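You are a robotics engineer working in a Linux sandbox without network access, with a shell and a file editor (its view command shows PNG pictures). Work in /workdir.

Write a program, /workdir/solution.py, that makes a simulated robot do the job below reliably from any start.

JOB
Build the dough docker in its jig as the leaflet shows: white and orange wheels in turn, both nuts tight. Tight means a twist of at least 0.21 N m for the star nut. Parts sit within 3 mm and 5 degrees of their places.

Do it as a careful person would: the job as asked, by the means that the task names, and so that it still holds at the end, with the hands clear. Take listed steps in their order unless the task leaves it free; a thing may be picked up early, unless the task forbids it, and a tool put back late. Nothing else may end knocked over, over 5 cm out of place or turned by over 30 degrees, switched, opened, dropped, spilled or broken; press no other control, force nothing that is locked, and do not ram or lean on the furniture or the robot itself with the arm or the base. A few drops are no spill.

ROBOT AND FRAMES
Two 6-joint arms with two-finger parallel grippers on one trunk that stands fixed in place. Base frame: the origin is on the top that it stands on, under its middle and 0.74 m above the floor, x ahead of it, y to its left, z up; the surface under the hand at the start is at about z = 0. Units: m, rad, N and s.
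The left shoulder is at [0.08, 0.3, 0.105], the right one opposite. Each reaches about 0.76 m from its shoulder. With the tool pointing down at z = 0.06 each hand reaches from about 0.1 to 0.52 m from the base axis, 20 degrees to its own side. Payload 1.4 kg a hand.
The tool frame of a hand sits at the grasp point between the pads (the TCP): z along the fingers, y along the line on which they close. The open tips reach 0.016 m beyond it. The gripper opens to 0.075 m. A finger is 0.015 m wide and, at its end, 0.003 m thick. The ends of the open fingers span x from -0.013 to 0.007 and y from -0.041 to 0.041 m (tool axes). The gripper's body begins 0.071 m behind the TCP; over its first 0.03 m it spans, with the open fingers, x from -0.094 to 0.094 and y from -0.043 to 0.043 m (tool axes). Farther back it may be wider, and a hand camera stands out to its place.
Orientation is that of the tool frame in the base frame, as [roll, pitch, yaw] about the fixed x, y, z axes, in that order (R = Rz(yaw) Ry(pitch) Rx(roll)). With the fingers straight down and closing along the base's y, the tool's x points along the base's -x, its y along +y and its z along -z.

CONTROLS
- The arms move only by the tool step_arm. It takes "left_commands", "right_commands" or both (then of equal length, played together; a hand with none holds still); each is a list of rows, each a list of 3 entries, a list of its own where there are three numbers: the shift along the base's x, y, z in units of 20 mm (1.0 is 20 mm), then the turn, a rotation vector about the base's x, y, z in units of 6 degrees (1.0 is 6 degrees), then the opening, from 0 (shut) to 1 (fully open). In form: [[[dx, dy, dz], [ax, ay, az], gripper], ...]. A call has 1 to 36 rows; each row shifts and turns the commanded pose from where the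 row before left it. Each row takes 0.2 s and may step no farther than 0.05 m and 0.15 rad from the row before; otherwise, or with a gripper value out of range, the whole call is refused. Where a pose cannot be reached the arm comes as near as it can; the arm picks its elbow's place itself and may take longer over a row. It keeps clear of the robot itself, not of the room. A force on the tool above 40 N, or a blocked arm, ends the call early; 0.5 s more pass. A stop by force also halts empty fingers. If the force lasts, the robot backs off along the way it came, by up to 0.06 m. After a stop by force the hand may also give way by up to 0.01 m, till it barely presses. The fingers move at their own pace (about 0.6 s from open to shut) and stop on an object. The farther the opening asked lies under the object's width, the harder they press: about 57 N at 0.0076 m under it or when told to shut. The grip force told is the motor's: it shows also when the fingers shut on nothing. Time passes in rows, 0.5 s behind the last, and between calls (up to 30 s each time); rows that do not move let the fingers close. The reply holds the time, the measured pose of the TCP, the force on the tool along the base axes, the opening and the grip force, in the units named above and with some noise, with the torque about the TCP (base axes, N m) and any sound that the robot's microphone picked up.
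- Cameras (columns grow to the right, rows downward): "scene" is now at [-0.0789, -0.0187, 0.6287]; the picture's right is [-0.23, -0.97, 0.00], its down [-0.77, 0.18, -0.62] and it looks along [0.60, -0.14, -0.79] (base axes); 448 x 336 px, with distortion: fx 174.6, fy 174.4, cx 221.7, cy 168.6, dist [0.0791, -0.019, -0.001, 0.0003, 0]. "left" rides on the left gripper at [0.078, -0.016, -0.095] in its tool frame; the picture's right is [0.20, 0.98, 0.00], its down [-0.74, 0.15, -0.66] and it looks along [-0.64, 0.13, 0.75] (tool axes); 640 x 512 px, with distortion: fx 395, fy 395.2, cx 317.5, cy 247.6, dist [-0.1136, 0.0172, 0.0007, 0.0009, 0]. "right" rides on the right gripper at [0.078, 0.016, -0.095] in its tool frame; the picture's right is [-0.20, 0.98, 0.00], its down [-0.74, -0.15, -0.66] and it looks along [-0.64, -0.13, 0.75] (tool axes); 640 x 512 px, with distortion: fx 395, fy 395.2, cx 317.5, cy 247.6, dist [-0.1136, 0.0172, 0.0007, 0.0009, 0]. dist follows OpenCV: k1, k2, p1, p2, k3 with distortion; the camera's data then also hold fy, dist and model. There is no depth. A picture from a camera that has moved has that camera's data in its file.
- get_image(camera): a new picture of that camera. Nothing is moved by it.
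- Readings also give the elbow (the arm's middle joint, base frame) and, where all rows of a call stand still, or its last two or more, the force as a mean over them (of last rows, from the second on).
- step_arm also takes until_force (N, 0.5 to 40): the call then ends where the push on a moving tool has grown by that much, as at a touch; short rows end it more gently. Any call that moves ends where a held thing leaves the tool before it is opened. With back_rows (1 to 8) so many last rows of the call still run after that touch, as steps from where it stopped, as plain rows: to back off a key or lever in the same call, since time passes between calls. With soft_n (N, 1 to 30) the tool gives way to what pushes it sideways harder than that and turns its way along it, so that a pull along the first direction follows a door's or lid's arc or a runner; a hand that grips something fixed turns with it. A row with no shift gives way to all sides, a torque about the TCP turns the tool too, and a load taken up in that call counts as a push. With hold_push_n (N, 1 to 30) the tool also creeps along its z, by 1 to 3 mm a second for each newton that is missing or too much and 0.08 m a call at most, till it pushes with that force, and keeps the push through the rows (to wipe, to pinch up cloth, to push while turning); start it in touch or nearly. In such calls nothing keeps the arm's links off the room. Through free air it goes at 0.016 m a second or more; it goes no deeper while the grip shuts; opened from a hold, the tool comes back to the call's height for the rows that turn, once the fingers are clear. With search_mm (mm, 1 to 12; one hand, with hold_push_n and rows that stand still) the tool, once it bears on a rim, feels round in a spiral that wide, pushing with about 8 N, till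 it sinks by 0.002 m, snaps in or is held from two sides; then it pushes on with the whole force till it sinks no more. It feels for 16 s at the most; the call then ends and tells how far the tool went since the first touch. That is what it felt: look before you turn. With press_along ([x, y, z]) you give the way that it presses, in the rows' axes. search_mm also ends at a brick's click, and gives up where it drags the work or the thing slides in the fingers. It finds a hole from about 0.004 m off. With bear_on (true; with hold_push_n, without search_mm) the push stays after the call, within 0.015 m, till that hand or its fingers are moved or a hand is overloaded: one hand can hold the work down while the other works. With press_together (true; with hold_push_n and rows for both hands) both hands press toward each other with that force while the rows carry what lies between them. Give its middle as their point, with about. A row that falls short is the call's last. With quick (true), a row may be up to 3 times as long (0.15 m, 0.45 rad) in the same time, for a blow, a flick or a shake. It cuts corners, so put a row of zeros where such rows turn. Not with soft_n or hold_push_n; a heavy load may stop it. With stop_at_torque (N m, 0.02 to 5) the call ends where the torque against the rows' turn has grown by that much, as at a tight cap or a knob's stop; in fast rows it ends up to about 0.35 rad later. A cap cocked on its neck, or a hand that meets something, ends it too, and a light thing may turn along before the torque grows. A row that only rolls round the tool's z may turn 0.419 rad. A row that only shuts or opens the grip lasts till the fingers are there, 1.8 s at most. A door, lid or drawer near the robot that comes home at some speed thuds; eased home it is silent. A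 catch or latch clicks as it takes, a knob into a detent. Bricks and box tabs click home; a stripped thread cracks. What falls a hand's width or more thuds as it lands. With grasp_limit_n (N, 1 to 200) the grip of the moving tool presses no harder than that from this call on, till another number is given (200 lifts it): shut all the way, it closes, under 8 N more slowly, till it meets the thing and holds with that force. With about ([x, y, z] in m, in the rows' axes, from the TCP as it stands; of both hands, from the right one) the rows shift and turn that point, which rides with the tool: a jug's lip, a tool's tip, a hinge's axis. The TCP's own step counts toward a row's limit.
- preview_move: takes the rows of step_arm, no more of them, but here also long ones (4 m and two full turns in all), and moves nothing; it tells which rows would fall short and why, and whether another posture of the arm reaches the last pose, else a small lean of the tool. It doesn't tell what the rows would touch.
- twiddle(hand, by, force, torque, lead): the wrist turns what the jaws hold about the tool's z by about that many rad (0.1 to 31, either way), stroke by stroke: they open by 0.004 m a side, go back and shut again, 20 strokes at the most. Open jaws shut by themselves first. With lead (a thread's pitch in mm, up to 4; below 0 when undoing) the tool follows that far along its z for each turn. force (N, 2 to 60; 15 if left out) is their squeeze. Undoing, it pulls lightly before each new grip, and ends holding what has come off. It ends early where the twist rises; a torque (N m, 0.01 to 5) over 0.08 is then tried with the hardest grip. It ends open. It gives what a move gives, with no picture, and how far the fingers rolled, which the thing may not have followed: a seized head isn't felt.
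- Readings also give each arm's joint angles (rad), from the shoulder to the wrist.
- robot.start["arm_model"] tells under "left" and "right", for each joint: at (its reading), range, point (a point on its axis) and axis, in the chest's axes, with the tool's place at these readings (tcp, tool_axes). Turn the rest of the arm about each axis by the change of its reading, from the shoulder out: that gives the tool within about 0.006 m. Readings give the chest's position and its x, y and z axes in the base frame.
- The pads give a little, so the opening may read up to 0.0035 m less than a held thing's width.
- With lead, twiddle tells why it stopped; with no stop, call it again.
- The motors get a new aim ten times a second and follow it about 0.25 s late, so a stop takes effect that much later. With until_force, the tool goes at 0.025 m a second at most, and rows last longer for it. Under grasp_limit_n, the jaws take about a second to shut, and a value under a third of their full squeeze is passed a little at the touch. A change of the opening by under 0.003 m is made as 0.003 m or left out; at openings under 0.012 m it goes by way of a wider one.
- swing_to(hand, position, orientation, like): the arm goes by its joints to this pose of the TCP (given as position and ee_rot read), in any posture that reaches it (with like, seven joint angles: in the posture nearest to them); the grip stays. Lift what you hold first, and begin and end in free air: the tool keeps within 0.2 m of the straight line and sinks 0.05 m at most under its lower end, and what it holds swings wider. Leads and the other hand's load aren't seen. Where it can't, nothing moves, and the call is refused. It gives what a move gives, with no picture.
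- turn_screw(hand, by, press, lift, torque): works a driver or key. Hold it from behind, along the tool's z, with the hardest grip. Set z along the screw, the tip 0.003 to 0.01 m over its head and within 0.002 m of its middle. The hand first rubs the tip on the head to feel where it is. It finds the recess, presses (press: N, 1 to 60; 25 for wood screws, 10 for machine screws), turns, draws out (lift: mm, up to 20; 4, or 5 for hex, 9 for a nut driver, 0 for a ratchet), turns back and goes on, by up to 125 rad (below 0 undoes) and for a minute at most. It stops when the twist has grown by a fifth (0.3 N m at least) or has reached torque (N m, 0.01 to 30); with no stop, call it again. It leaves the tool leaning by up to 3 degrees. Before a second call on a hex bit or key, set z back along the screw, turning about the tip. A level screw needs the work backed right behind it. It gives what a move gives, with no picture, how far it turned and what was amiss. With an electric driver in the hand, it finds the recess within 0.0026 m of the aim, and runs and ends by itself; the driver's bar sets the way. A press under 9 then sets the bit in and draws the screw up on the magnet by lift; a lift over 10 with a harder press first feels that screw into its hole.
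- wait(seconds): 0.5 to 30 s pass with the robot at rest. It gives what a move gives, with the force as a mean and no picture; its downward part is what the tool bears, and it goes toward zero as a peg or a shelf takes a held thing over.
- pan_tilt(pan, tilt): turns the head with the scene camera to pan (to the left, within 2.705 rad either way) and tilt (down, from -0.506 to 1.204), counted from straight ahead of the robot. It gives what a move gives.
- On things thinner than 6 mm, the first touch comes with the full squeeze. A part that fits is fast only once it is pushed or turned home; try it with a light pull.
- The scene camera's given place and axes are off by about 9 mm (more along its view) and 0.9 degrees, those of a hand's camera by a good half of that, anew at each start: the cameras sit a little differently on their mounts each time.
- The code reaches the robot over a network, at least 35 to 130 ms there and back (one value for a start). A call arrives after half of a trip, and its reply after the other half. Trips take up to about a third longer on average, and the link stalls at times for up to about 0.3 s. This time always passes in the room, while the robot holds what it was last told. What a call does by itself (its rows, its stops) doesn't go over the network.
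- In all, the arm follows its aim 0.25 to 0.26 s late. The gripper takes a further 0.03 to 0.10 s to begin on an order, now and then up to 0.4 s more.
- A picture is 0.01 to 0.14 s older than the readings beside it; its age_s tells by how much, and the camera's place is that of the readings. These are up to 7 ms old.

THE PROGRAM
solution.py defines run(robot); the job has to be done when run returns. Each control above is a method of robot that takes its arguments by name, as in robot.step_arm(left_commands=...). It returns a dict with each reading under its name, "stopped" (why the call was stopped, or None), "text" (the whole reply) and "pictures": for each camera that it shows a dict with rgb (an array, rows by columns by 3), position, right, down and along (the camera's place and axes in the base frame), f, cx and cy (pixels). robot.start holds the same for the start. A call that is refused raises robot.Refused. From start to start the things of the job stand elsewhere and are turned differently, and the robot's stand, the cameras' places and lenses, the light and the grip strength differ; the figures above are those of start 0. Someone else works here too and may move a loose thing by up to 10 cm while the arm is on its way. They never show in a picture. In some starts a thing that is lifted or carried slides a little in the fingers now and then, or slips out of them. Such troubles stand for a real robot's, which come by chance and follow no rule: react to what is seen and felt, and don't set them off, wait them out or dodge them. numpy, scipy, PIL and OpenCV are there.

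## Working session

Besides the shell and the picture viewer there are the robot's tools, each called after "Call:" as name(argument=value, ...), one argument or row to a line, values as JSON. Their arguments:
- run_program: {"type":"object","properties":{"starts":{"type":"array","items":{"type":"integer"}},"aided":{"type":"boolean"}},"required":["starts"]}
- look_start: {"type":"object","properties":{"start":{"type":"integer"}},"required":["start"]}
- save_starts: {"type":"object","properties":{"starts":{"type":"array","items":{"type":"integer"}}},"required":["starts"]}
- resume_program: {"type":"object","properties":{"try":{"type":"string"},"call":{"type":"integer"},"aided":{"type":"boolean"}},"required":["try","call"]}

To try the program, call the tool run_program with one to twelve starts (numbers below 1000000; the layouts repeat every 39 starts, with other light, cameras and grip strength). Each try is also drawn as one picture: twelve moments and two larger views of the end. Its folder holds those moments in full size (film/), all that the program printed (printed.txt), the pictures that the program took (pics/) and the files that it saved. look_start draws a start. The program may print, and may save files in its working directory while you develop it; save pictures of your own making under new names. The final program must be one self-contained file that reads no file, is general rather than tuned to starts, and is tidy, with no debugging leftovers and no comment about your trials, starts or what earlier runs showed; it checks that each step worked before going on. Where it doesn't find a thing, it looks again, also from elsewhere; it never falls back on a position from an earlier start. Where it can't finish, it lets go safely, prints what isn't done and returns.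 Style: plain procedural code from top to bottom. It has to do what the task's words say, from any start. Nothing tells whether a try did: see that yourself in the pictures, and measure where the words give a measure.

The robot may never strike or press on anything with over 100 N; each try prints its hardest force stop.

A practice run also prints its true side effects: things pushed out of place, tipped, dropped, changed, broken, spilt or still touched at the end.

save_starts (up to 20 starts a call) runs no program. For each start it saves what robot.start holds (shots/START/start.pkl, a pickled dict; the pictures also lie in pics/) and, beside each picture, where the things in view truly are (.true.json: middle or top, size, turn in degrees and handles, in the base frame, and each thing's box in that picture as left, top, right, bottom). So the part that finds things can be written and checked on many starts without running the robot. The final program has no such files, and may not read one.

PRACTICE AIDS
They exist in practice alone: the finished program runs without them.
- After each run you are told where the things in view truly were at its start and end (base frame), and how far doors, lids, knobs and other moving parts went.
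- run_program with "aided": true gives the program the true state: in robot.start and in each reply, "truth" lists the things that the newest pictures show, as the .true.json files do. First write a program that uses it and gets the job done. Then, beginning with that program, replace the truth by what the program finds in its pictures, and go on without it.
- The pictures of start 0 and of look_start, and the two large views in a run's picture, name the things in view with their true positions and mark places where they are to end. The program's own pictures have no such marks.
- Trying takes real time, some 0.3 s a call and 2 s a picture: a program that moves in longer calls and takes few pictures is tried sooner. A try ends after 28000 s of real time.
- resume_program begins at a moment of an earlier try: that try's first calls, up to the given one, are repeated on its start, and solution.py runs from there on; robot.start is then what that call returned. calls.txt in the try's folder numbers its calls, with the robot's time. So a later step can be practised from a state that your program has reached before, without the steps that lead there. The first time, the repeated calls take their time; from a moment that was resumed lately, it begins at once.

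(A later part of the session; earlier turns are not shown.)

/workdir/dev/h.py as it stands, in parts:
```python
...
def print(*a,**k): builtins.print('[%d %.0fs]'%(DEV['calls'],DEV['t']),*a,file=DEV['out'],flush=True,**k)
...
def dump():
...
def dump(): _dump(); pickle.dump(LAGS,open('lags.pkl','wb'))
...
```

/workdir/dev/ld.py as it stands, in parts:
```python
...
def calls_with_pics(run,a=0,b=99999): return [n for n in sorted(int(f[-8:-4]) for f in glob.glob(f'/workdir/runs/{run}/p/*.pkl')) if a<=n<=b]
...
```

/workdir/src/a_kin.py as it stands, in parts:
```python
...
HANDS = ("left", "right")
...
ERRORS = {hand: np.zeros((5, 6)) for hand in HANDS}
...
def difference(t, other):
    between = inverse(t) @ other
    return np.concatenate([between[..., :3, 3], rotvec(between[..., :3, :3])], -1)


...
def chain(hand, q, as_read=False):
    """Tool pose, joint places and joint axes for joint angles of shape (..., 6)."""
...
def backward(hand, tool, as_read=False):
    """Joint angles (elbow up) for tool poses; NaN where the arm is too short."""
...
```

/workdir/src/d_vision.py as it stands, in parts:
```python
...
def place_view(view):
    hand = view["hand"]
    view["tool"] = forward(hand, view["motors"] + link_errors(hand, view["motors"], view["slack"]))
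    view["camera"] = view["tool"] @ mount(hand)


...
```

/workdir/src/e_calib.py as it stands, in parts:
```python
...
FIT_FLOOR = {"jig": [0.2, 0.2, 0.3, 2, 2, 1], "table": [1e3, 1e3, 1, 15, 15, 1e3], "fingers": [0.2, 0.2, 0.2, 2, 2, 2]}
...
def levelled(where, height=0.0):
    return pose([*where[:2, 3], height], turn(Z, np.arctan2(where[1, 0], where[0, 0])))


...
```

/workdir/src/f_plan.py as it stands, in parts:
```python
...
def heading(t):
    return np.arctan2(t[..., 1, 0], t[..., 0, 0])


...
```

```bash
cd /workdir && cat src/j_seat.py src/k_nut.py src/l_run.py dev/h.py; cat dev/x_quick.py dev/x_all.py; cat /tmp/a.log /tmp/b.log | tail -30; ls runs/023_start*/sight.pkl
```

```text
# ---------------------------------------------------------------- putting parts in their places

BOLT_TIP = 0.15 * Z
NUT_CATCHES = 0.0077  # how far over its seat a nut sinks onto the thread


def seat_bolt(robot, hand, seat):
    """Leans the bolt so that a corner of its head dips into the pocket, slides that corner home and rights the bolt."""
    bolt, pocket = ARM[hand]["held"], seat
    corner = -np.sign(bolt["in hand"][0, :3] + 0.3 * bolt["in hand"][1, :3]) * [1, 1, 0] / np.sqrt(2)

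    def leaning(shift, height, lean):
        return carrying(hand, pocket @ pose(shift * corner + height * Z, rotmat(lean * DEG * np.cross(Z, corner))))

    def head():
        return difference(pocket, held_pose(hand))[:3]

    for start in (-0.0035, -0.005, -0.002, -0.0035, -0.0065):
        slide(robot, hand, leaning(start, 0.016, 8), 0.004, free=True)
        view = look(robot, hand)
        if not locate_in_hand(view):
            return False
        spread = np.diag([0.001] * 3 + [0.004] * 3)
        jig = refine(view, SHAPES["jig"], WORLD["jig"], WORLD["jig"], spread, in_the_way(view, ["jig"]), 5)
        if jig and jig["score"] > 0.6:
            pocket = pose(apply(jig["pose"] @ inverse(WORLD["jig"]), seat[:3, 3]), seat[:3, :3])
        print("pocket", jig and jig["score"], mm(seat, pocket))  # DEV
        point = bolt["in hand"][:3, 3]
        settle(robot, hand, leaning(start, 0.0115, 8), point, (0.7, 0.7, 1), 3)
        print("  over", head() * 1000, corner)  # DEV
        slide(robot, hand, leaning(start, 0.0075, 8), 0.002)
        print("  touch", head() * 1000, feel(hand))  # DEV
        for push in (0.8, 1.4, 2.0, 2.8):
            if head()[2] < 0.005 or head() @ corner > 0.004 or not holding(hand):
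                break
            way = pocket[:3, :3] @ (0.005 * corner - head() * [1, 1, 0])
            press(robot, hand, leaning(0.001, head()[2] - 0.0005, 8), point, push * way / np.linalg.norm(way) - 2 * Z)
            print("  pushed", push, head() * 1000, feel(hand))  # DEV
        if not holding(hand):
            return False
        if head()[2] < 0.0065:
            press(robot, hand, leaning(0, 0, 0), point, -2 * Z)
            print("bolt in", mm(pocket, held_pose(hand)), feel(hand))  # DEV
            if head()[2] < 0.004:
                return holding(hand)
        lift(robot, hand, 0.014 - head()[2])
    return False


def sight_line(view, bolt, radius):
    """A list of the camera's place and the direction in which it sees a bolt's tip; empty if it does not."""
    fit, eye = fit_thread(view, bolt, radius), view["camera"][:3, 3]
    ray = fit and apply(fit["pose"], BOLT_TIP) - eye
    return [(eye, ray / np.linalg.norm(ray))] if fit else []


def meeting_point(lines, guess, spread):
    """The point nearest to lines of sight and to a guess, which is good to `spread` along x, y and z."""
    normal, pull = np.diag(np.array(spread) ** -2.0), np.zeros(3)
    for eye, ray in lines:
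        across = (np.eye(3) - np.outer(ray, ray)) / 0.0004 ** 2
        normal, pull = normal + across, pull + across @ (eye - guess)
    return guess + np.linalg.solve(normal, pull)


def bolts_for(kind, seat):
    """The seated bolts that pass through a part at this seat."""
    reach = 0.035 if kind == "side arm" else 0.015
    return [bolt for bolt in seated("bolt") if np.linalg.norm(bolt["seat"][:2, 3] - seat[:2, 3]) < reach]


def on_tips(seat, tips):
    """The seat, lifted to the tips of its bolts and shifted and turned to where they are."""
    span = (tips[0] - tips[-1]) @ seat[:3, :3]
    return pose(tips.mean(0), seat[:3, :3] @ turn(Z, np.arctan(span[1] / (span[0] + 1e-9))))


def thread_on(robot, hand, seat, drop):
    """Sets a part on the tips of its bolts and takes it down them, to `drop` above its seat.

    The camera tells least about the distance to a tip, so further tries aim nearer and farther.
    """
    thing = ARM[hand]["held"]
    bolts = bolts_for(thing["kind"], seat)
    tips = np.array([apply(bolt["pose"], BOLT_TIP) for bolt in bolts])
    for attempt, farther in enumerate((0, 0.002, -0.002, 0.004, -0.004)):
        slide(robot, hand, carrying(hand, raised(on_tips(seat, tips), 0.015)), 0.004, free=True)
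        view = look(robot, hand)
        if not locate_in_hand(view):
            return False
        spread = (0.003, 0.003, 0.0003) if attempt else (0.001, 0.001, 0.001)
        shifts = [meeting_point(lines, tip, spread) - tip
                  for bolt, tip in zip(bolts, tips) for lines in [sight_line(view, bolt, 0.008)] if lines]
        print("tips", np.array(shifts) * 1000)  # DEV
        tips = tips + (shifts or 0)
        entry = pose(farther * turn(Z, azimuth_of(view["tool"])) @ X) @ on_tips(seat, tips)
        slide(robot, hand, carrying(hand, raised(entry, 0.005)), 0.003, free=True)
        settle(robot, hand, carrying(hand, raised(entry, 0.003)), thing["in hand"][:3, 3], (0.6, 0.6, 1.2), 4)
        print("over", mm(entry, held_pose(hand)))  # DEV
        slide(robot, hand, carrying(hand, raised(entry, -0.007)), 0.002)
        if not holding(hand):
            return False
        print("entered", mm(entry, held_pose(hand)), feel(hand))  # DEV
        if held_pose(hand)[2, 3] < entry[2, 3] - 0.0038:
            if thing["kind"] != "nut":
                slide(robot, hand, carrying(hand, raised(seat, drop)), 0.005)
            return holding(hand)
        lift(robot, hand, 0.008)
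    return False


def mount_part(robot, hand, seat):
    """Carries the held part to its seat and lets go of it there."""
    thing, choice = ARM[hand]["held"], choose_turn(hand, seat)
    if choice is None:
        return
    kind, (seat, drop) = thing["kind"], choice
    if travel(robot, hand, backward(hand, carrying(hand, raised(seat, entry_height(kind, seat) + 0.016)))):
        if seat_bolt(robot, hand, seat) if kind == "bolt" else thread_on(robot, hand, seat, drop):
            let_go(robot, hand, raised(seat, NUT_CATCHES * (kind == "nut")), BOLT_TOP)


def views_of_stack(robot, hand, points, count):
    """Yields pictures of these points from different sides."""
    options, rays = postures_seeing(hand, points, 0.17, 0.27, 0.02), []
    if len(options):
        lines = points.mean(0) - (forward(hand, options) @ mount(hand))[:, :3, 3]
        lines /= np.linalg.norm(lines, axis=1)[:, None]
    for _ in range(count * (len(options) > 0)):
        alike = np.max([np.abs(lines[:, 2] + 0.7)] + [np.abs(lines @ ray) for ray in rays], axis=0)
        best = (alike + 0.08 * np.linalg.norm(options - joints(hand), axis=1)).argmin()
        rays.append(lines[best])
        if travel(robot, hand, options[best]):
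            yield look(robot, hand)


def inspect(robot, hand, thing, seat):
    """Whether a part is seen at its seat. It also finds where the bolts' tips now are."""
    kind, seen = thing["kind"], False
    bolts = seated("bolt") + [thing] * (kind == "bolt")
    thing["pose"] = spun(seat, (heading(thing["pose"]) - heading(seat)) * (kind in ("wheel", "nut")))
    tips = [apply(bolt.get("seat", seat), BOLT_TIP) for bolt in bolts]
    points = np.vstack(tips + [apply(seat, box((-0.025, 0.025), (-0.025, 0.025), [0.015 if kind != "bolt" else 0.14]))])
    lines = [[] for _ in bolts]
    for number, view in enumerate(views_of_stack(robot, hand, points, 4)):
        for bolt, own in zip(bolts, lines):
            own += sight_line(view, bolt, 0.01)
        if kind == "bolt":
            miss = meeting_point(lines[-1], tips[-1], (0.01, 0.01, 0.01)) - tips[-1]
            seen = len(lines[-1]) > 1 and abs(miss[2]) < 0.004 and np.linalg.norm(miss) < 0.008
            print("inspect bolt", len(lines[-1]), miss * 1000)  # DEV
        else:
            yaws = np.array(LOOKS[kind][2] if kind in ("wheel", "nut") else (-3, 0, 3)) * DEG
            fit = fit_near(view, kind, thing["colour"], thing["pose"], 0.005, yaws, standing(0.002, 0.03),
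                           in_the_way(view, [thing]))
            print("inspect", kind, fit and (round(float(fit["score"]), 2), mm(seat, fit["pose"])))  # DEV
            if fit and (np.abs(fit["pose"][:3, 3] - seat[:3, 3]) < [0.007, 0.007, 0.005]).all():
                thing["pose"], seen = fit["pose"], True
        if seen and number > 0:
            break
    for bolt, own, tip in zip(bolts, lines, tips):
        lean = (meeting_point(own, tip, (0.004, 0.004, 0.002)) - tip) / BOLT_TIP[2]
        print("lean", len(own), lean * 150)  # DEV
        bolt["pose"] = pose(tip - BOLT_TIP, rotmat(np.cross(Z, lean)) @ bolt.get("seat", seat)[:3, :3])
    return seen


# ---------------------------------------------------------------- tightening the nuts
# The wrist cannot point straight down at this height, so the tilted hand swings round the bolt.

STROKE, PITCH = 120 * DEG, 0.00125
TIGHT = 0.37  # N m over the wrist's own friction


def plan_strokes(nut):
    """The hand, its pose on the nut and the azimuth from which a stroke goes best."""
    azimuths, options = np.arange(36) * 10 * DEG, []
    for hand in WORLD["hands"]:
        for hold in holds_of([0], (22, 18, 26, 30), GRIPS["nut"]["spots"])[0]:
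            tools = pose(nut["seat"][:3, 3], turn(Z, azimuths)) @ hold
            margin, room = columns(hand, tools, np.array([[0, NUT_CATCHES, 0.035]]), opening("nut"), [nut])
            cost = strain(margin.min(1), np.minimum(room.min(1) + 0.005, 0.008))
            cost = np.max([np.roll(cost, i) for i in range(13)], axis=0)
            options.append((cost.min() + 0.02 * len(options), hand, hold, azimuths[cost.argmin()]))
    return min(options, key=lambda option: option[0])


def swing(robot, hand, hold, start, end, centre, sink=0.0):
    """Swings the hand round the vertical through a point. It gives the twist that is then felt, clockwise."""
    share = np.linspace(0, 1, int(abs(end - start) / 0.14) + 2)[1:]
    poses = pose(centre - np.outer(share, sink * Z), turn(Z, start + share * (end - start)))
    follow(robot, hand, backward(hand, poses @ hold))
    return ARM[hand]["reply"][hand + "_moment"][2]


def tighten(robot, nut, height):
    """Runs a nut down from this height over its seat with a grip that slips, then twists it tight with a firm one."""
    cost, hand, hold, first = plan_strokes(nut)
    centre, last = nut["seat"][:3, 3] + height * Z, first - STROKE
    print("strokes", cost, hand, first / DEG, np.arcsin(hold[2, 0]) / -DEG)  # DEV
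    if not np.isfinite(cost) or not use_only(robot, hand):
        return False
    set_grip(robot, hand, 0.044)
    start = pose(centre, turn(Z, first)) @ hold
    if not travel(robot, hand, backward(hand, raised(start, 0.035 - height))) or not slide(robot, hand, start):
        return False
    stops = np.linspace(first, last, 5)
    friction = np.mean([swing(robot, hand, hold, a, b, centre) for a, b in zip(stops, stops[1:])])
    azimuth, flat, stiff, tight = last, heading(nut["pose"]) + 30 * DEG, height == 0, False
    for _ in range(40):
        if stiff:
            nut["pose"][:3, 3] = centre
            fit = fit_near(look(robot, hand), "nut", "black", nut["pose"], 0.005, np.arange(0, 60, 10) * DEG,
                           standing(0.002, 0.02), [])
            print("nut", fit and (fit["score"], mm(nut["seat"], fit["pose"])))  # DEV
            flat = heading(fit["pose"]) + 30 * DEG if fit else flat
        aligned = first - (first - flat + 1e-6) % (60 * DEG)
        swing(robot, hand, hold, azimuth, aligned, centre)
        if set_grip(robot, hand, 0, 200 if stiff else 14) < 0.02:
            break
        if stiff:
            for azimuth in np.arange(aligned, last, -4 * DEG)[1:]:
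                twist = swing(robot, hand, hold, azimuth + 4 * DEG, azimuth, centre) - friction
                print("  firm %.0f %.2f" % (azimuth / DEG, twist), ARM[hand]["width"])  # DEV
                tight = twist > TIGHT
                if tight:
                    break
        else:
            azimuth, twist = last, swing(robot, hand, hold, aligned, last, centre, 0.0015) - friction
            print("stroke %.2f" % twist, "%.2f" % friction, ARM[hand]["width"], ARM[hand]["reply"][hand + "_finger_force"])  # DEV
        set_grip(robot, hand, 0.044)
        if tight:
            break
        centre[2] = max(centre[2] - PITCH * (aligned - azimuth) / (2 * np.pi), nut["seat"][2, 3])
        flat, stiff = azimuth, twist > 0.12
    set_grip(robot, hand, 0.044)
    lift(robot, hand, 0.035)
    return tight and inspect(robot, hand, nut, nut["seat"])


# ---------------------------------------------------------------- the job

AWKWARD = 15  # a flat part that costs more than this to take is first moved aside


def put_back(robot):
    for hand in HANDS:
        if holding(hand):
            put_down(robot, hand, ARM[hand]["held"]["pose"])


def clear_way(robot):
    """Moves aside the parts that would be hard to take once the docker stands in the jig."""
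    for kind, colour in KINDS:
        for thing in loose(kind, colour):
            if cost_beside_stack(thing) > AWKWARD and not move_aside(robot, thing):
                put_back(robot)


def add_part(robot, step, attempt):
    """Takes a part, puts it in its seat and looks whether it is there."""
    kind, colour, seat = *step[:2], seat_of(step)
    for may_move in (True, False):
        options = [(*choose_grip(thing, seat, attempt), thing) for thing in loose(kind, colour)]
        cost, hand, hold, thing = min(options, key=lambda option: option[0], default=(np.inf, None, None, None))
        if not may_move or cost < 2 * AWKWARD or thing is None or "slot" in thing:
            break
        if not move_aside(robot, thing):
            put_back(robot)
    print("STEP", kind, colour, attempt, "cost %.1f" % cost, hand, hand and (azimuth_of(hold) // DEG, np.arcsin(np.linalg.norm(hold[:2, 2])) // DEG))  # DEV
    if not np.isfinite(cost) or not take(robot, hand, thing, hold):
        return False
    mount_part(robot, hand, seat)
    if holding(hand) or not inspect(robot, hand, thing, raised(seat, NUT_CATCHES * (kind == "nut"))):
        return False
    thing["seat"] = seat
    return True


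def build(robot, first=0):
    """Gives the number of steps that are done."""
    for number, step in list(enumerate(STEPS))[first:]:
        checkpoint(number)  # DEV
        for attempt in range(3):
            if add_part(robot, step, attempt):
                break
            put_back(robot)
            if any(map(holding, HANDS)):
                return number
            look_around(robot, 0.07 * attempt)
        else:
            return number
        if step[0] == "nut":
            nut = min(seated("nut"), key=lambda nut: np.linalg.norm(nut["seat"] - seat_of(step)))
            checkpoint(number)  # DEV
            if not tighten(robot, nut, NUT_CATCHES):
                return number
    return len(STEPS)


def run(robot):
    survey(robot)
    vs_truth(); show_cal()  # DEV
    clear_way(robot)
    done = build(robot)
    if done == len(STEPS):
        print(tighten(robot, min(seated("nut"), key=lambda nut: np.linalg.norm(nut["seat"] - seat_of(STEPS[-2]))), 0))
    for hand in WORLD["hands"]:
        park(robot, hand)
    say("done", done)  # DEV

# ======== dev harness
import pickle,time,traceback,builtins,sys,os
np.set_printoptions(precision=2,suppress=True,linewidth=200)
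DEV={'calls':0,'truth':{},'pics':[],'t':0.,'out':open('log.txt','w'),'stops':0}
def print(*a,**k): builtins.print('[%d %.0fs]'%(DEV['calls'],DEV['t']),*a,file=DEV['out'],flush=True,**k)
say=builtins.print
class Proxy:
    def __init__(s,r): s.r=r; s.start=r.start; s.Refused=r.Refused
    def __getattr__(s,n):
        def call(**k):
            DEV['calls']+=1
            r=getattr(s.r,n)(**k)
            DEV['t']=r.get('time_s',DEV['t']); DEV['last']=r
            if r.get('truth'): DEV['truth']=r['truth']
            for line in r['text'].split('\n'):
                if any(w in line.lower() for w in('sound','heard','thud','click','slip','left the','crack')): print('!!',line[:200])
            if r.get('stopped'): print('!! stopped',r['stopped'])
            return r
        return call
_make_view=make_view
def make_view(hand,picture):
    v=_make_view(hand,picture); v['fits']=[]
    d=dict(call=DEV['calls'],hand=hand,slack=v['slack'],width=v['width'],truth=DEV['truth'],errors=ERRORS[hand].copy(),tag=DEV.get('tag',''))
    os.makedirs('p',exist_ok=True); pickle.dump(dict(d,pic=dict(picture)),open('p/%04d.pkl'%DEV['calls'],'wb')); DEV['pics'].append(dict(d,fits=v['fits'])); return v
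_refine=refine
def refine(view,model,*a,**k):
    f=_refine(view,model,*a,**k)
    if f and 'fits' in view: view['fits'].append([np.float32(x) for x in f['debug'][:4]]); del view['fits'][:-12]
    return f
def light(v): return {k:x for k,x in v.items() if k not in('colours','rgb','fits')}
def checkpoint(extra=None):
    arm={h:{k:(x if k!='reply' else {a:b for a,b in x.items() if a!='pictures'}) for k,x in dict(a,errors=ERRORS[h]).items()} for h,a in ARM.items()}
    WORLD["rack"]=IN_RACK; pickle.dump((arm,WORLD,[light(v) for v in VIEWS],DEV['calls'],extra),open('ck_%d.pkl'%DEV['calls'],'wb')); print('checkpoint')
def restore(path):
    arm,w,vs,DEV['calls'],extra=pickle.load(open(path,'rb'))
    for h in HANDS: ARM[h].clear(); ARM[h].update(arm[h]); e=ARM[h].pop('errors'); ERRORS[h][:]=0; ERRORS[h][:len(e)]=e
    WORLD.update(w); IN_RACK[:]=w.get("rack",[]); VIEWS[:]=vs; return extra
def dump():
    for p in DEV['pics']:
        s=1.5; im=cv2.resize(np.asarray(pickle.load(open('p/%04d.pkl'%p['call'],'rb'))['pic']['rgb']),None,fx=s,fy=s,interpolation=cv2.INTER_CUBIC)
        for f in p.pop('fits')[-12:]:
            if f is None: continue
            for u,n,d,c in zip(*f):
                x,y=((u+0.5)*s-0.5).round().astype(int)
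                if 0<=x<im.shape[1] and 0<=y<im.shape[0]: im[y,x]=(0,255,0) if abs(d)<0.7 and c>0.4 else (255,0,0) if c>0.4 else (255,255,0)
        im=np.ascontiguousarray(im[::-1,::-1,::-1]); cv2.putText(im,'%d %s %s'%(p['call'],p['hand'][0],p['tag']),(5,im.shape[0]-8),0,0.8,(255,255,255),2)
        cv2.imwrite('v_%04d.jpg'%p['call'],im,[1,93,cv2.IMWRITE_JPEG_SAMPLING_FACTOR,cv2.IMWRITE_JPEG_SAMPLING_FACTOR_444])
def mm(t,o): return difference(t,o)*np.r_[[1000]*3,[1/DEG]*3]
def show_cal():
    sd=np.sqrt(np.diag(np.linalg.inv(WORLD['normal'])))
    for i,h in enumerate(HANDS):
        e=ERRORS[h]; s=sd[30*i:30*i+30].reshape(5,6); print(h,'off',e[0]/DEG,s[0]/DEG,'flex',e[1]/DEG,'bl',e[2]/DEG,'mount',e[3,:3]*1000,s[3,:3]*1000,e[3,3:]/DEG,'foot',e[4,:3]*1000,e[4,3:5]/DEG)
    print('jig',WORLD['jig'][:2,3]*1000,heading(WORLD['jig'])/DEG,np.array([s['surprise'] for v in VIEWS for s in v['sightings'] if s['anchor']!='table']).round())
def vs_truth():
    T={}
    for p in DEV['pics']:
        for t in p['truth'] or []: T[tuple(t['centre'])]=t
    if not T: return
    C=np.array(list(T))
    for k in WORLD['things']:
        c=apply(k['pose'],SHAPES[k['kind']]['middle']); i=np.linalg.norm(C-c,axis=1).argmin(); print('   ',k['kind'],k['colour'],C[i]*1000,(c-C[i])*1000)
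job=run
def main(robot): job(robot)
def run(robot):
    t=time.time()
    try: main(Proxy(robot))
    except Exception: e=traceback.format_exc(); print(e); say(e[-600:])
    checkpoint(); dump(); say('calls',DEV['calls'],'sim %.0f real %.0f cpu %.0f'%(DEV['t'],time.time()-t,time.process_time()),'MB',__import__('resource').getrusage(0).ru_maxrss//1024)
LAGS=[]
_play=play
def play(robot,hand,commands):
    m0=ARM[hand]['motors'].copy(); ok=_play(robot,hand,commands)
    if ok: LAGS.append((DEV['calls'],hand,m0,np.array(commands),backward(hand,read_pose(ARM[hand]['reply'],hand),as_read=True),np.r_[ARM[hand]['reply'][hand+'_contact_force'],ARM[hand]['reply'][hand+'_moment']]))
    return ok
_dump=dump
def dump(): _dump(); pickle.dump(LAGS,open('lags.pkl','wb'))
def truth(name): return [(np.array(t['centre'])*1000,t['yaw'],t['tilt']) for t in DEV['truth'] or [] if name in t['name']]
def things(kind): return [t for t in WORLD['things'] if t['kind']==kind]
def feel(h): r=ARM[h]['reply']; return np.r_[r[h+'_contact_force'],r[h+'_moment']]
def aim_error(robot,h,bolts):
    if not robot.start.get('truth') and not DEV['truth']: return ''
    look(robot,h); p=held_pose(h); k=ARM[h]['held']['kind']; c=apply(p,SHAPES[k]['middle'])
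    T=[t for t in DEV['truth'] or [] if k in t['name']]; B=[t for t in DEV['truth'] or [] if 'long bolt' in t['name']]
    if not T or not B: return 'no truth'
    t=min(T,key=lambda t:np.linalg.norm(t['centre']-c)); off=(c-p[:3,3])[:2]
    B=[min(B,key=lambda t:np.linalg.norm(t['centre'][:2]-b['seat'][:2,3])) for b in bolts]
    e=(np.array(t['centre'][:2])-off-np.mean([b['centre'][:2] for b in B],0))@turn(Z,azimuth_of(tool_pose(h)))[:2,:2]
    return 'true along/across',e*1000,'z',(t['centre'][2]-c[2])*1000//0.1/10
def tighten(robot,nut,height): return True
_travel=travel
def travel(robot,hand,goal):
    ok=_travel(robot,hand,goal)
    if not ok: print('NO ROUTE',hand,joints(hand),goal,traceback.extract_stack()[-2].name)
    return ok
_look_around=look_around
def look_around(robot,shift):
    print('look around'); checkpoint(); _look_around(robot,shift); print('  found',len(WORLD['things']))

023_start39 65
023_start40 95
023_start41 70
023_start49 54
023_start42 82
023_start44 66
023_start50 96
runs/023_start39/sight.pkl
runs/023_start40/sight.pkl
runs/023_start41/sight.pkl
runs/023_start42/sight.pkl
runs/023_start44/sight.pkl
runs/023_start49/sight.pkl
runs/023_start50/sight.pkl
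```

```bash
cd /workdir; cat dev/t40.py; cat dev/ld.py dev/lg.sh dev/mk.sh dev/ed.py dev/moved.py; ls dev runs
```

```text
exec(open('/workdir/dev/ld.py').read())
import re
cv2.setNumThreads(1)
for run in sys.argv[1:]:
    log=open(f'runs/{run}/log.txt').read(); cks=sorted(int(f.split('_')[-1][:-4]) for f in glob.glob(f'/workdir/runs/{run}/ck_*.pkl'))
    load_ck(run,cks[0]); out=list(VIEWS); E={h:ERRORS[h].copy() for h in HANDS}; jig=WORLD['jig']
    for c in sorted(set(map(int,re.findall(r'\[(\d+) \d+s\] (?:located|pocket|inspect|in hand)',log)))):
        load_ck(run,max([k for k in cks if k<=c] or cks[:1])); WORLD['things']=[t for t in WORLD['things'] if 'seat' in t]
        for h in HANDS: ARM[h]['held']=None
        v=pic(run,c); spread=standing(0.01,0.03); v['call']=c; v['held']=v['width']<0.034 and v['width']>0.003 and 'in hand' in log.split('[%d '%c)[1][:20]
        T=[t for t in v['log']['truth'] or [] if t['centre'][2]<0.012 and t['tilt']==0]
        for kind,col in KINDS:
            for f in detect(v,kind,col,spread,in_the_way(v,['jig'])):
                d=np.linalg.norm(f['pose'][:3,3]-v['camera'][:3,3]); near=[t for t in T if np.linalg.norm(t['centre'][:2]-f['pose'][:2,3])<0.02]
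                if near and abs(f['pose'][2,3])<0.01 and f['score']>0.65 and d<0.33: add_sighting(v,f,'table'); v['sightings'][-1].update(kind=kind,colour=col,true=near[0]['centre'])
        f=fit_near(v,'jig','brown',WORLD['jig'],0.006,[0],standing(0.006,0.02),in_the_way(v,['jig']))
        if f and f['score']>0.7 and f['count']>60: add_sighting(v,f,'jig')
        if v['sightings']: out.append({k:x for k,x in v.items() if k not in('rgb','colours','log')})
    pickle.dump((out,E,jig),open(f'runs/{run}/sight.pkl','wb')); print(run,len(out))
import sys,pickle,time,glob
for f in sorted(glob.glob('/workdir/src/*.py')): exec(compile(open(f).read(),f,'exec'))
np.set_printoptions(precision=2,suppress=True,linewidth=200)
def views(run):
    V=[]
    for h in HANDS: ARM[h].pop('table',None); ERRORS[h][:]=0
    for l in pickle.load(open(f'/workdir/runs/{run}/log.pkl','rb')):
        a=ARM[l['hand']]; a['slack']=l['slack']; a['width']=l['width']; v=make_view(l['hand'],l['pic']); v['log']=l; V.append(v)
    return V
def pic(run,call):
    p=pickle.load(open(f'/workdir/runs/{run}/p/%04d.pkl'%call,'rb')); h=p['hand']; a=ARM[h]; a['slack']=p['slack']; a['width']=p['width']; ERRORS[h][:]=p['errors']
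    v=make_view(h,p['pic']); v['log']=p; return v
def calls_with_pics(run,a=0,b=99999): return [n for n in sorted(int(f[-8:-4]) for f in glob.glob(f'/workdir/runs/{run}/p/*.pkl')) if a<=n<=b]
def wr(n,im): cv2.imwrite(n,np.ascontiguousarray(im[:,:,::-1]))
def grid(ims,c):
    ims=list(ims)
    while len(ims)%c: ims.append(np.zeros_like(ims[0]))
    return np.vstack([np.hstack(ims[i:i+c]) for i in range(0,len(ims),c)])
def overlay(rgb,fits,s=2):
    im=cv2.resize(rgb,None,fx=s,fy=s,interpolation=cv2.INTER_CUBIC)
    for f in fits:
        for u,n,d,c,e in zip(*f['debug']):
            p=tuple(((u+0.5)*s-0.5).round().astype(int)); cv2.circle(im,p,int(s>2),(0,255,0) if abs(d)<0.7 and c>0.4 else (255,0,0) if c>0.4 else (255,255,0),-1) if s>2 else cv2.rectangle(im,p,(p[0]+1,p[1]+1),(0,255,0) if abs(d)<0.7 and c>0.4 else (255,0,0) if c>0.4 else (255,255,0),-1)
    return im
PAL=np.array([(200,200,120),(255,255,255),(255,120,0),(0,60,255),(0,0,0),(120,50,50),(180,130,40)],np.uint8)
def plot(series,W=320,H=260,title='',xl=None,yl=None):
    """series: list of (x,y,rgb)"""
    im=np.full((H,W,3),255,np.uint8); xs=np.concatenate([np.atleast_1d(s[0]) for s in series]); ys=np.concatenate([np.atleast_1d(s[1]) for s in series])
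    xl=xl or (np.nanmin(xs),np.nanmax(xs)+1e-9); yl=yl or (np.nanmin(ys),np.nanmax(ys)+1e-9)
    P=lambda x,y:(int(35+(x-xl[0])/(xl[1]-xl[0])*(W-45)),int(H-20-(y-yl[0])/(yl[1]-yl[0])*(H-35)))
    for k,l in enumerate((xl,yl)):
        st=10**np.floor(np.log10((l[1]-l[0])/3)); st*=min((1,2,5,10),key=lambda m:abs((l[1]-l[0])/st/m-5))
        for t in np.arange(np.ceil(l[0]/st),l[1]/st+1e-9)*st:
            a,b=(P(t,yl[0]),P(t,yl[1])) if k==0 else (P(xl[0],t),P(xl[1],t)); cv2.line(im,a,b,(215,215,215)); cv2.putText(im,'%g'%round(t,6),(a[0]-8,H-5) if k==0 else (1,a[1]+4),0,0.36,(0,0,0))
    for x,y,c in series:
        for a,b in zip(np.atleast_1d(x),np.atleast_1d(y)):
            if np.isfinite(a+b): cv2.circle(im,P(a,b),2,c,-1)
    cv2.putText(im,title,(40,11),0,0.42,(0,0,0)); return im
def load_run(run,ck,keep=lambda p:True):
    arm,w,vs,_,_=pickle.load(open(f'/workdir/runs/{run}/ck_{ck}.pkl','rb')); WORLD.update(w); VIEWS[:]=vs; V=[]
    for h in HANDS: ARM[h].clear(); ARM[h].update(arm[h]); e=ARM[h].pop('errors'); ERRORS[h][:]=0; ERRORS[h][:len(e)]=e
    for p in pickle.load(open(f'/workdir/runs/{run}/log.pkl','rb')):
        if keep(p):
            a=ARM[p['hand']]; a['slack']=p['slack']; a['width']=p['width']; v=make_view(p['hand'],p['pic']); v['log']=p; V.append(v)
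    return V
def mm(t,o): return difference(t,o)*np.r_[[1000]*3,[1/DEG]*3]
def show_cal():
    sd=np.sqrt(np.diag(np.linalg.inv(WORLD['normal'])))
    for i,h in enumerate(HANDS):
        if not ERRORS[h].any(): continue
        e=ERRORS[h]; s=sd[30*i:30*i+30].reshape(5,6); print(h,'off',e[0]/DEG,s[0]/DEG,'flex',e[1]/DEG,'bl',e[2]/DEG,'mount',e[3,:3]*1000,s[3,:3]*1000,e[3,3:]/DEG,'foot',e[4,:3]*1000,e[4,3:5]/DEG)
    print('jig',WORLD['jig'][:2,3]*1000,heading(WORLD['jig'])/DEG,np.array([s.get('surprise',-1) for v in VIEWS for s in v['sightings'] if s['anchor']!='table']).round())
def load_ck(run,ck):
    arm,w,vs,_,x=pickle.load(open(f'/workdir/runs/{run}/ck_{ck}.pkl','rb')); WORLD.update(w); VIEWS[:]=vs
    for h in HANDS: ARM[h].clear(); ARM[h].update(arm[h]); ERRORS[h][:]=ARM[h].pop('errors')
    return x
#!/bin/bash
# lg.sh run [from to]: compact log
cd /workdir; awk -v a=${2:-0} -v b=${3:-99999} '{n=substr($1,2)+0; if(n>=a&&n<=b)print}' runs/$1/log.txt | grep -v -e '\]     ' -e ' off \[' -e checkpoint -e '\] lean' | sed -e 's/np.float..(//g; s/array(//g; s/  */ /g; s/\[ /[/g; s/ \]/]/g; s/\([0-9]\.[0-9][0-9]\)[0-9]*/\1/g; s/ [0-9]*s\]/]/' | cut -c1-${W:-150}
#!/bin/bash
cd /workdir; cat src/*.py dev/h.py dev/$1.py > solution.py; python3 -m py_compile solution.py && wc -l solution.py
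def sub(f,a,b,n=1):
    f='/workdir/'+f; s=open(f).read(); assert s.count(a)>=1,(f,a); s=s.replace(a,b) if n==0 else s.replace(a,b,n); open(f,'w').write(s)
def cut(f,a,b,new):
    f='/workdir/'+f; s=open(f).read(); i=s.index(a); j=s.index(b,i) if b else len(s); open(f,'w').write(s[:i]+new+s[j:])
import pickle,glob,sys,numpy as np
# moved.py run [names]: when did things move (by truth)
run=sys.argv[1]; names=sys.argv[2].split(',') if len(sys.argv)>2 else ['']; known={}
for f in sorted(glob.glob(f'/workdir/runs/{run}/p/*.pkl')):
    p=pickle.load(open(f,'rb'))
    for t in p['truth'] or []:
        if not any(n in t['name'] for n in names): continue
        c=np.r_[np.array(t['centre'])*1000,t['yaw']/3,t['tilt']/3]; K=known.setdefault(t['name'],[])
        if all(np.abs(c-k).max()>2.5 for k in K):
            K.append(c)
            if p['call']>int(sys.argv[3] if len(sys.argv)>3 else 60): print(p['call'],t['name'],c[:3].astype(int).tolist(),t['yaw'],t['tilt'],end=' | ')
print()
dev:
ba1.py
ba2.py
ba3.py
ba4.py
dims.py
ed.py
gen1.py
h.py
kin.py
lay.py
layouts.pkl
ld.py
lg.sh
lib0.py
lib1.py
m.png
m2.png
meas.py
meas2.py
mk.sh
mont.py
moved.py
obs3.pkl
old7b.pkl
ov.py
ov0.png
ov1.png
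poses.txt
see.sh
t1.py
t10.py
t11.py
t12.py
t13.py
t14.py
t15.py
t16.py
t17.py
t18.py
t19.py
t2.py
t20.py
t21.py
t22.py
t23.py
t24.py
t25.py
t26.py
t27.py
t28.py
t29.py
t3.py
t30.py
t31.py
t32.py
t33.py
t34.py
t35.py
t36.py
t37.py
t38.py
t39.py
t4.py
t40.py
t5.py
t6.py
t7.py
t8.py
t9.py
tab.py
vis.py
why.py
x_all.py
x_arm.py
x_bolt.py
x_bolt2.py
x_cal.py
x_ctl.py
x_fric.py
x_n.py
x_n2.py
x_n3.py
x_prev.py
x_quick.py
x_s.py
x_survey.py
zoom.py

runs:
002_start1
004_start3
005_start3
006_start3
007_start3
008_start3
009_start0
009_start33
009_start34
009_start5
010_start33
010_start34
011_start33
012_start33
013_start33
014_start33
015_start33
016_start33
017_start33
018_start33
019_start33
020_start33
021_start33
022_start33
022_start34
023_start39
023_start40
023_start41
023_start42
023_start43
023_start44
023_start45
023_start46
023_start47
023_start48
023_start49
023_start50
024_start34
old7
```

```bash
cd /workdir && cat > dev/t41.py <<'EOF'
exec(open('/workdir/dev/ld.py').read())
RUNS=sys.argv[1:] or ['023_start%d'%s for s in (39,40,41,42,44,49,50)]
KN={'wheel':'wheel','side arm':'side','nut':'nut'}
DATA=[]
for run in RUNS:
    out,E,jig=pickle.load(open(f'runs/{run}/sight.pkl','rb'))
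    T={}
    for c in calls_with_pics(run,0,70):
        for t in pickle.load(open(f'runs/{run}/p/%04d.pkl'%c,'rb'))['truth'] or []: T.setdefault((t['name'],tuple(t['centre'])),t)
    TL=list(T.values())
    if run==RUNS[0]: print([(t['name'],t['centre']) for t in TL][:40])
    for h in HANDS: ERRORS[h][:]=E[h]
    for v in out:
        if not v['sightings']: continue
        h=v['hand']; place_view(v); q=backward(h,v['tool']); tool,places,axes=chain(h,q); S=[]
        for s in v['sightings']:
            seen=v['camera']@s['seen']; cov=np.linalg.inv(s['whiten'].T@s['whiten']); floor=np.diag((np.array(FIT_FLOOR[s['anchor']])/1000)**2)
            if s['anchor']=='table':
                floor[2,2]=(0.004*np.linalg.norm(seen[:3,3]-v['camera'][:3,3]))**2
                if 'true' in s: c=s['true']; kind=s['colour']
                else:
                    t=min(TL,key=lambda t:np.linalg.norm(t['centre'][:2]-seen[:2,3])); c=t['centre']
                    kind=[k for w,k in (('white','white'),('orange','orange'),('side','blue'),('star','black')) if w in t['name']]
                    if not kind or np.linalg.norm(c[:2]-seen[:2,3])>0.012: continue
                    kind=kind[0]
                true=levelled(seen); true[:2,3]=c[:2]
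            else: true=jig; kind='jig'
            cov=cov-floor; w,U=np.linalg.eigh((cov+cov.T)/2); cov=U@np.diag(np.clip(w,1e-11,1))@U.T
            S.append(dict(kind=kind,seen=seen,misfit=difference(seen,true)-s['offset'],cov=cov))
        if S: DATA.append(dict(run=run,hand=h,q=q,motors=v['motors'],slack=v['slack'],tool=tool,places=places,axes=axes,camera=v['camera'],S=S,call=v.get('call',0),E=E[h],held=v.get('held',False),width=v['width']))
    print(run,jig[:2,3],heading(jig),[t['centre'] for t in TL if 'jig' in t['name']])
pickle.dump(DATA,open('dev/sightings.pkl','wb')); print(len(DATA),sum(len(d['S']) for d in DATA))
EOF
python3 dev/t41.py
```

```text
[('long bolt', [0.287, -0.371, 0.083]), ('side arm', [0.336, -0.178, 0.004]), ('long bolt', [0.331, -0.363, 0.083]), ('side arm', [0.277, -0.198, 0.004]), ('pin wheel', [0.202, 0.065, 0.011]), ('pin wheel', [0.307, 0.049, 0.011]), ('pin wheel', [0.401, 0.057, 0.011]), ('pin wheel', [0.421, 0.217, 0.011]), ('pin wheel', [0.312, 0.189, 0.011]), ('docker handle', [0.441, -0.342, 0.078]), ('star nut', [0.204, -0.242, 0.008]), ('star nut', [0.497, -0.263, 0.008]), ('bolt rack', [0.346, -0.36, 0.035]), ('hopper', [0.39, -0.515, 0.023]), ('flour bin', [0.276, -0.605, 0.023]), ('bridge', [0.48, -0.585, 0.005]), ('dough docker leaflet', [0.588, 0.04, 0.133]), ('burr housing', [0.27, -0.5, 0.019]), ('thumb nut', [0.38, -0.62, 0.007])]
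023_start39 [ 0.37 -0.08] -0.025147687246143597 []
023_start40 [0.37 0.03] -0.0028329252240808112 []
023_start41 [0.37 0.43] -0.0013112806761901208 []
023_start42 [0.37 0.04] 0.01648779335395276 []
023_start44 [0.37 0.33] -0.00146856536271858 []
023_start49 [ 0.38 -0.06] 0.01597067610921027 []
023_start50 [0.36 0.04] 0.0097312458407057 []
488 773
```

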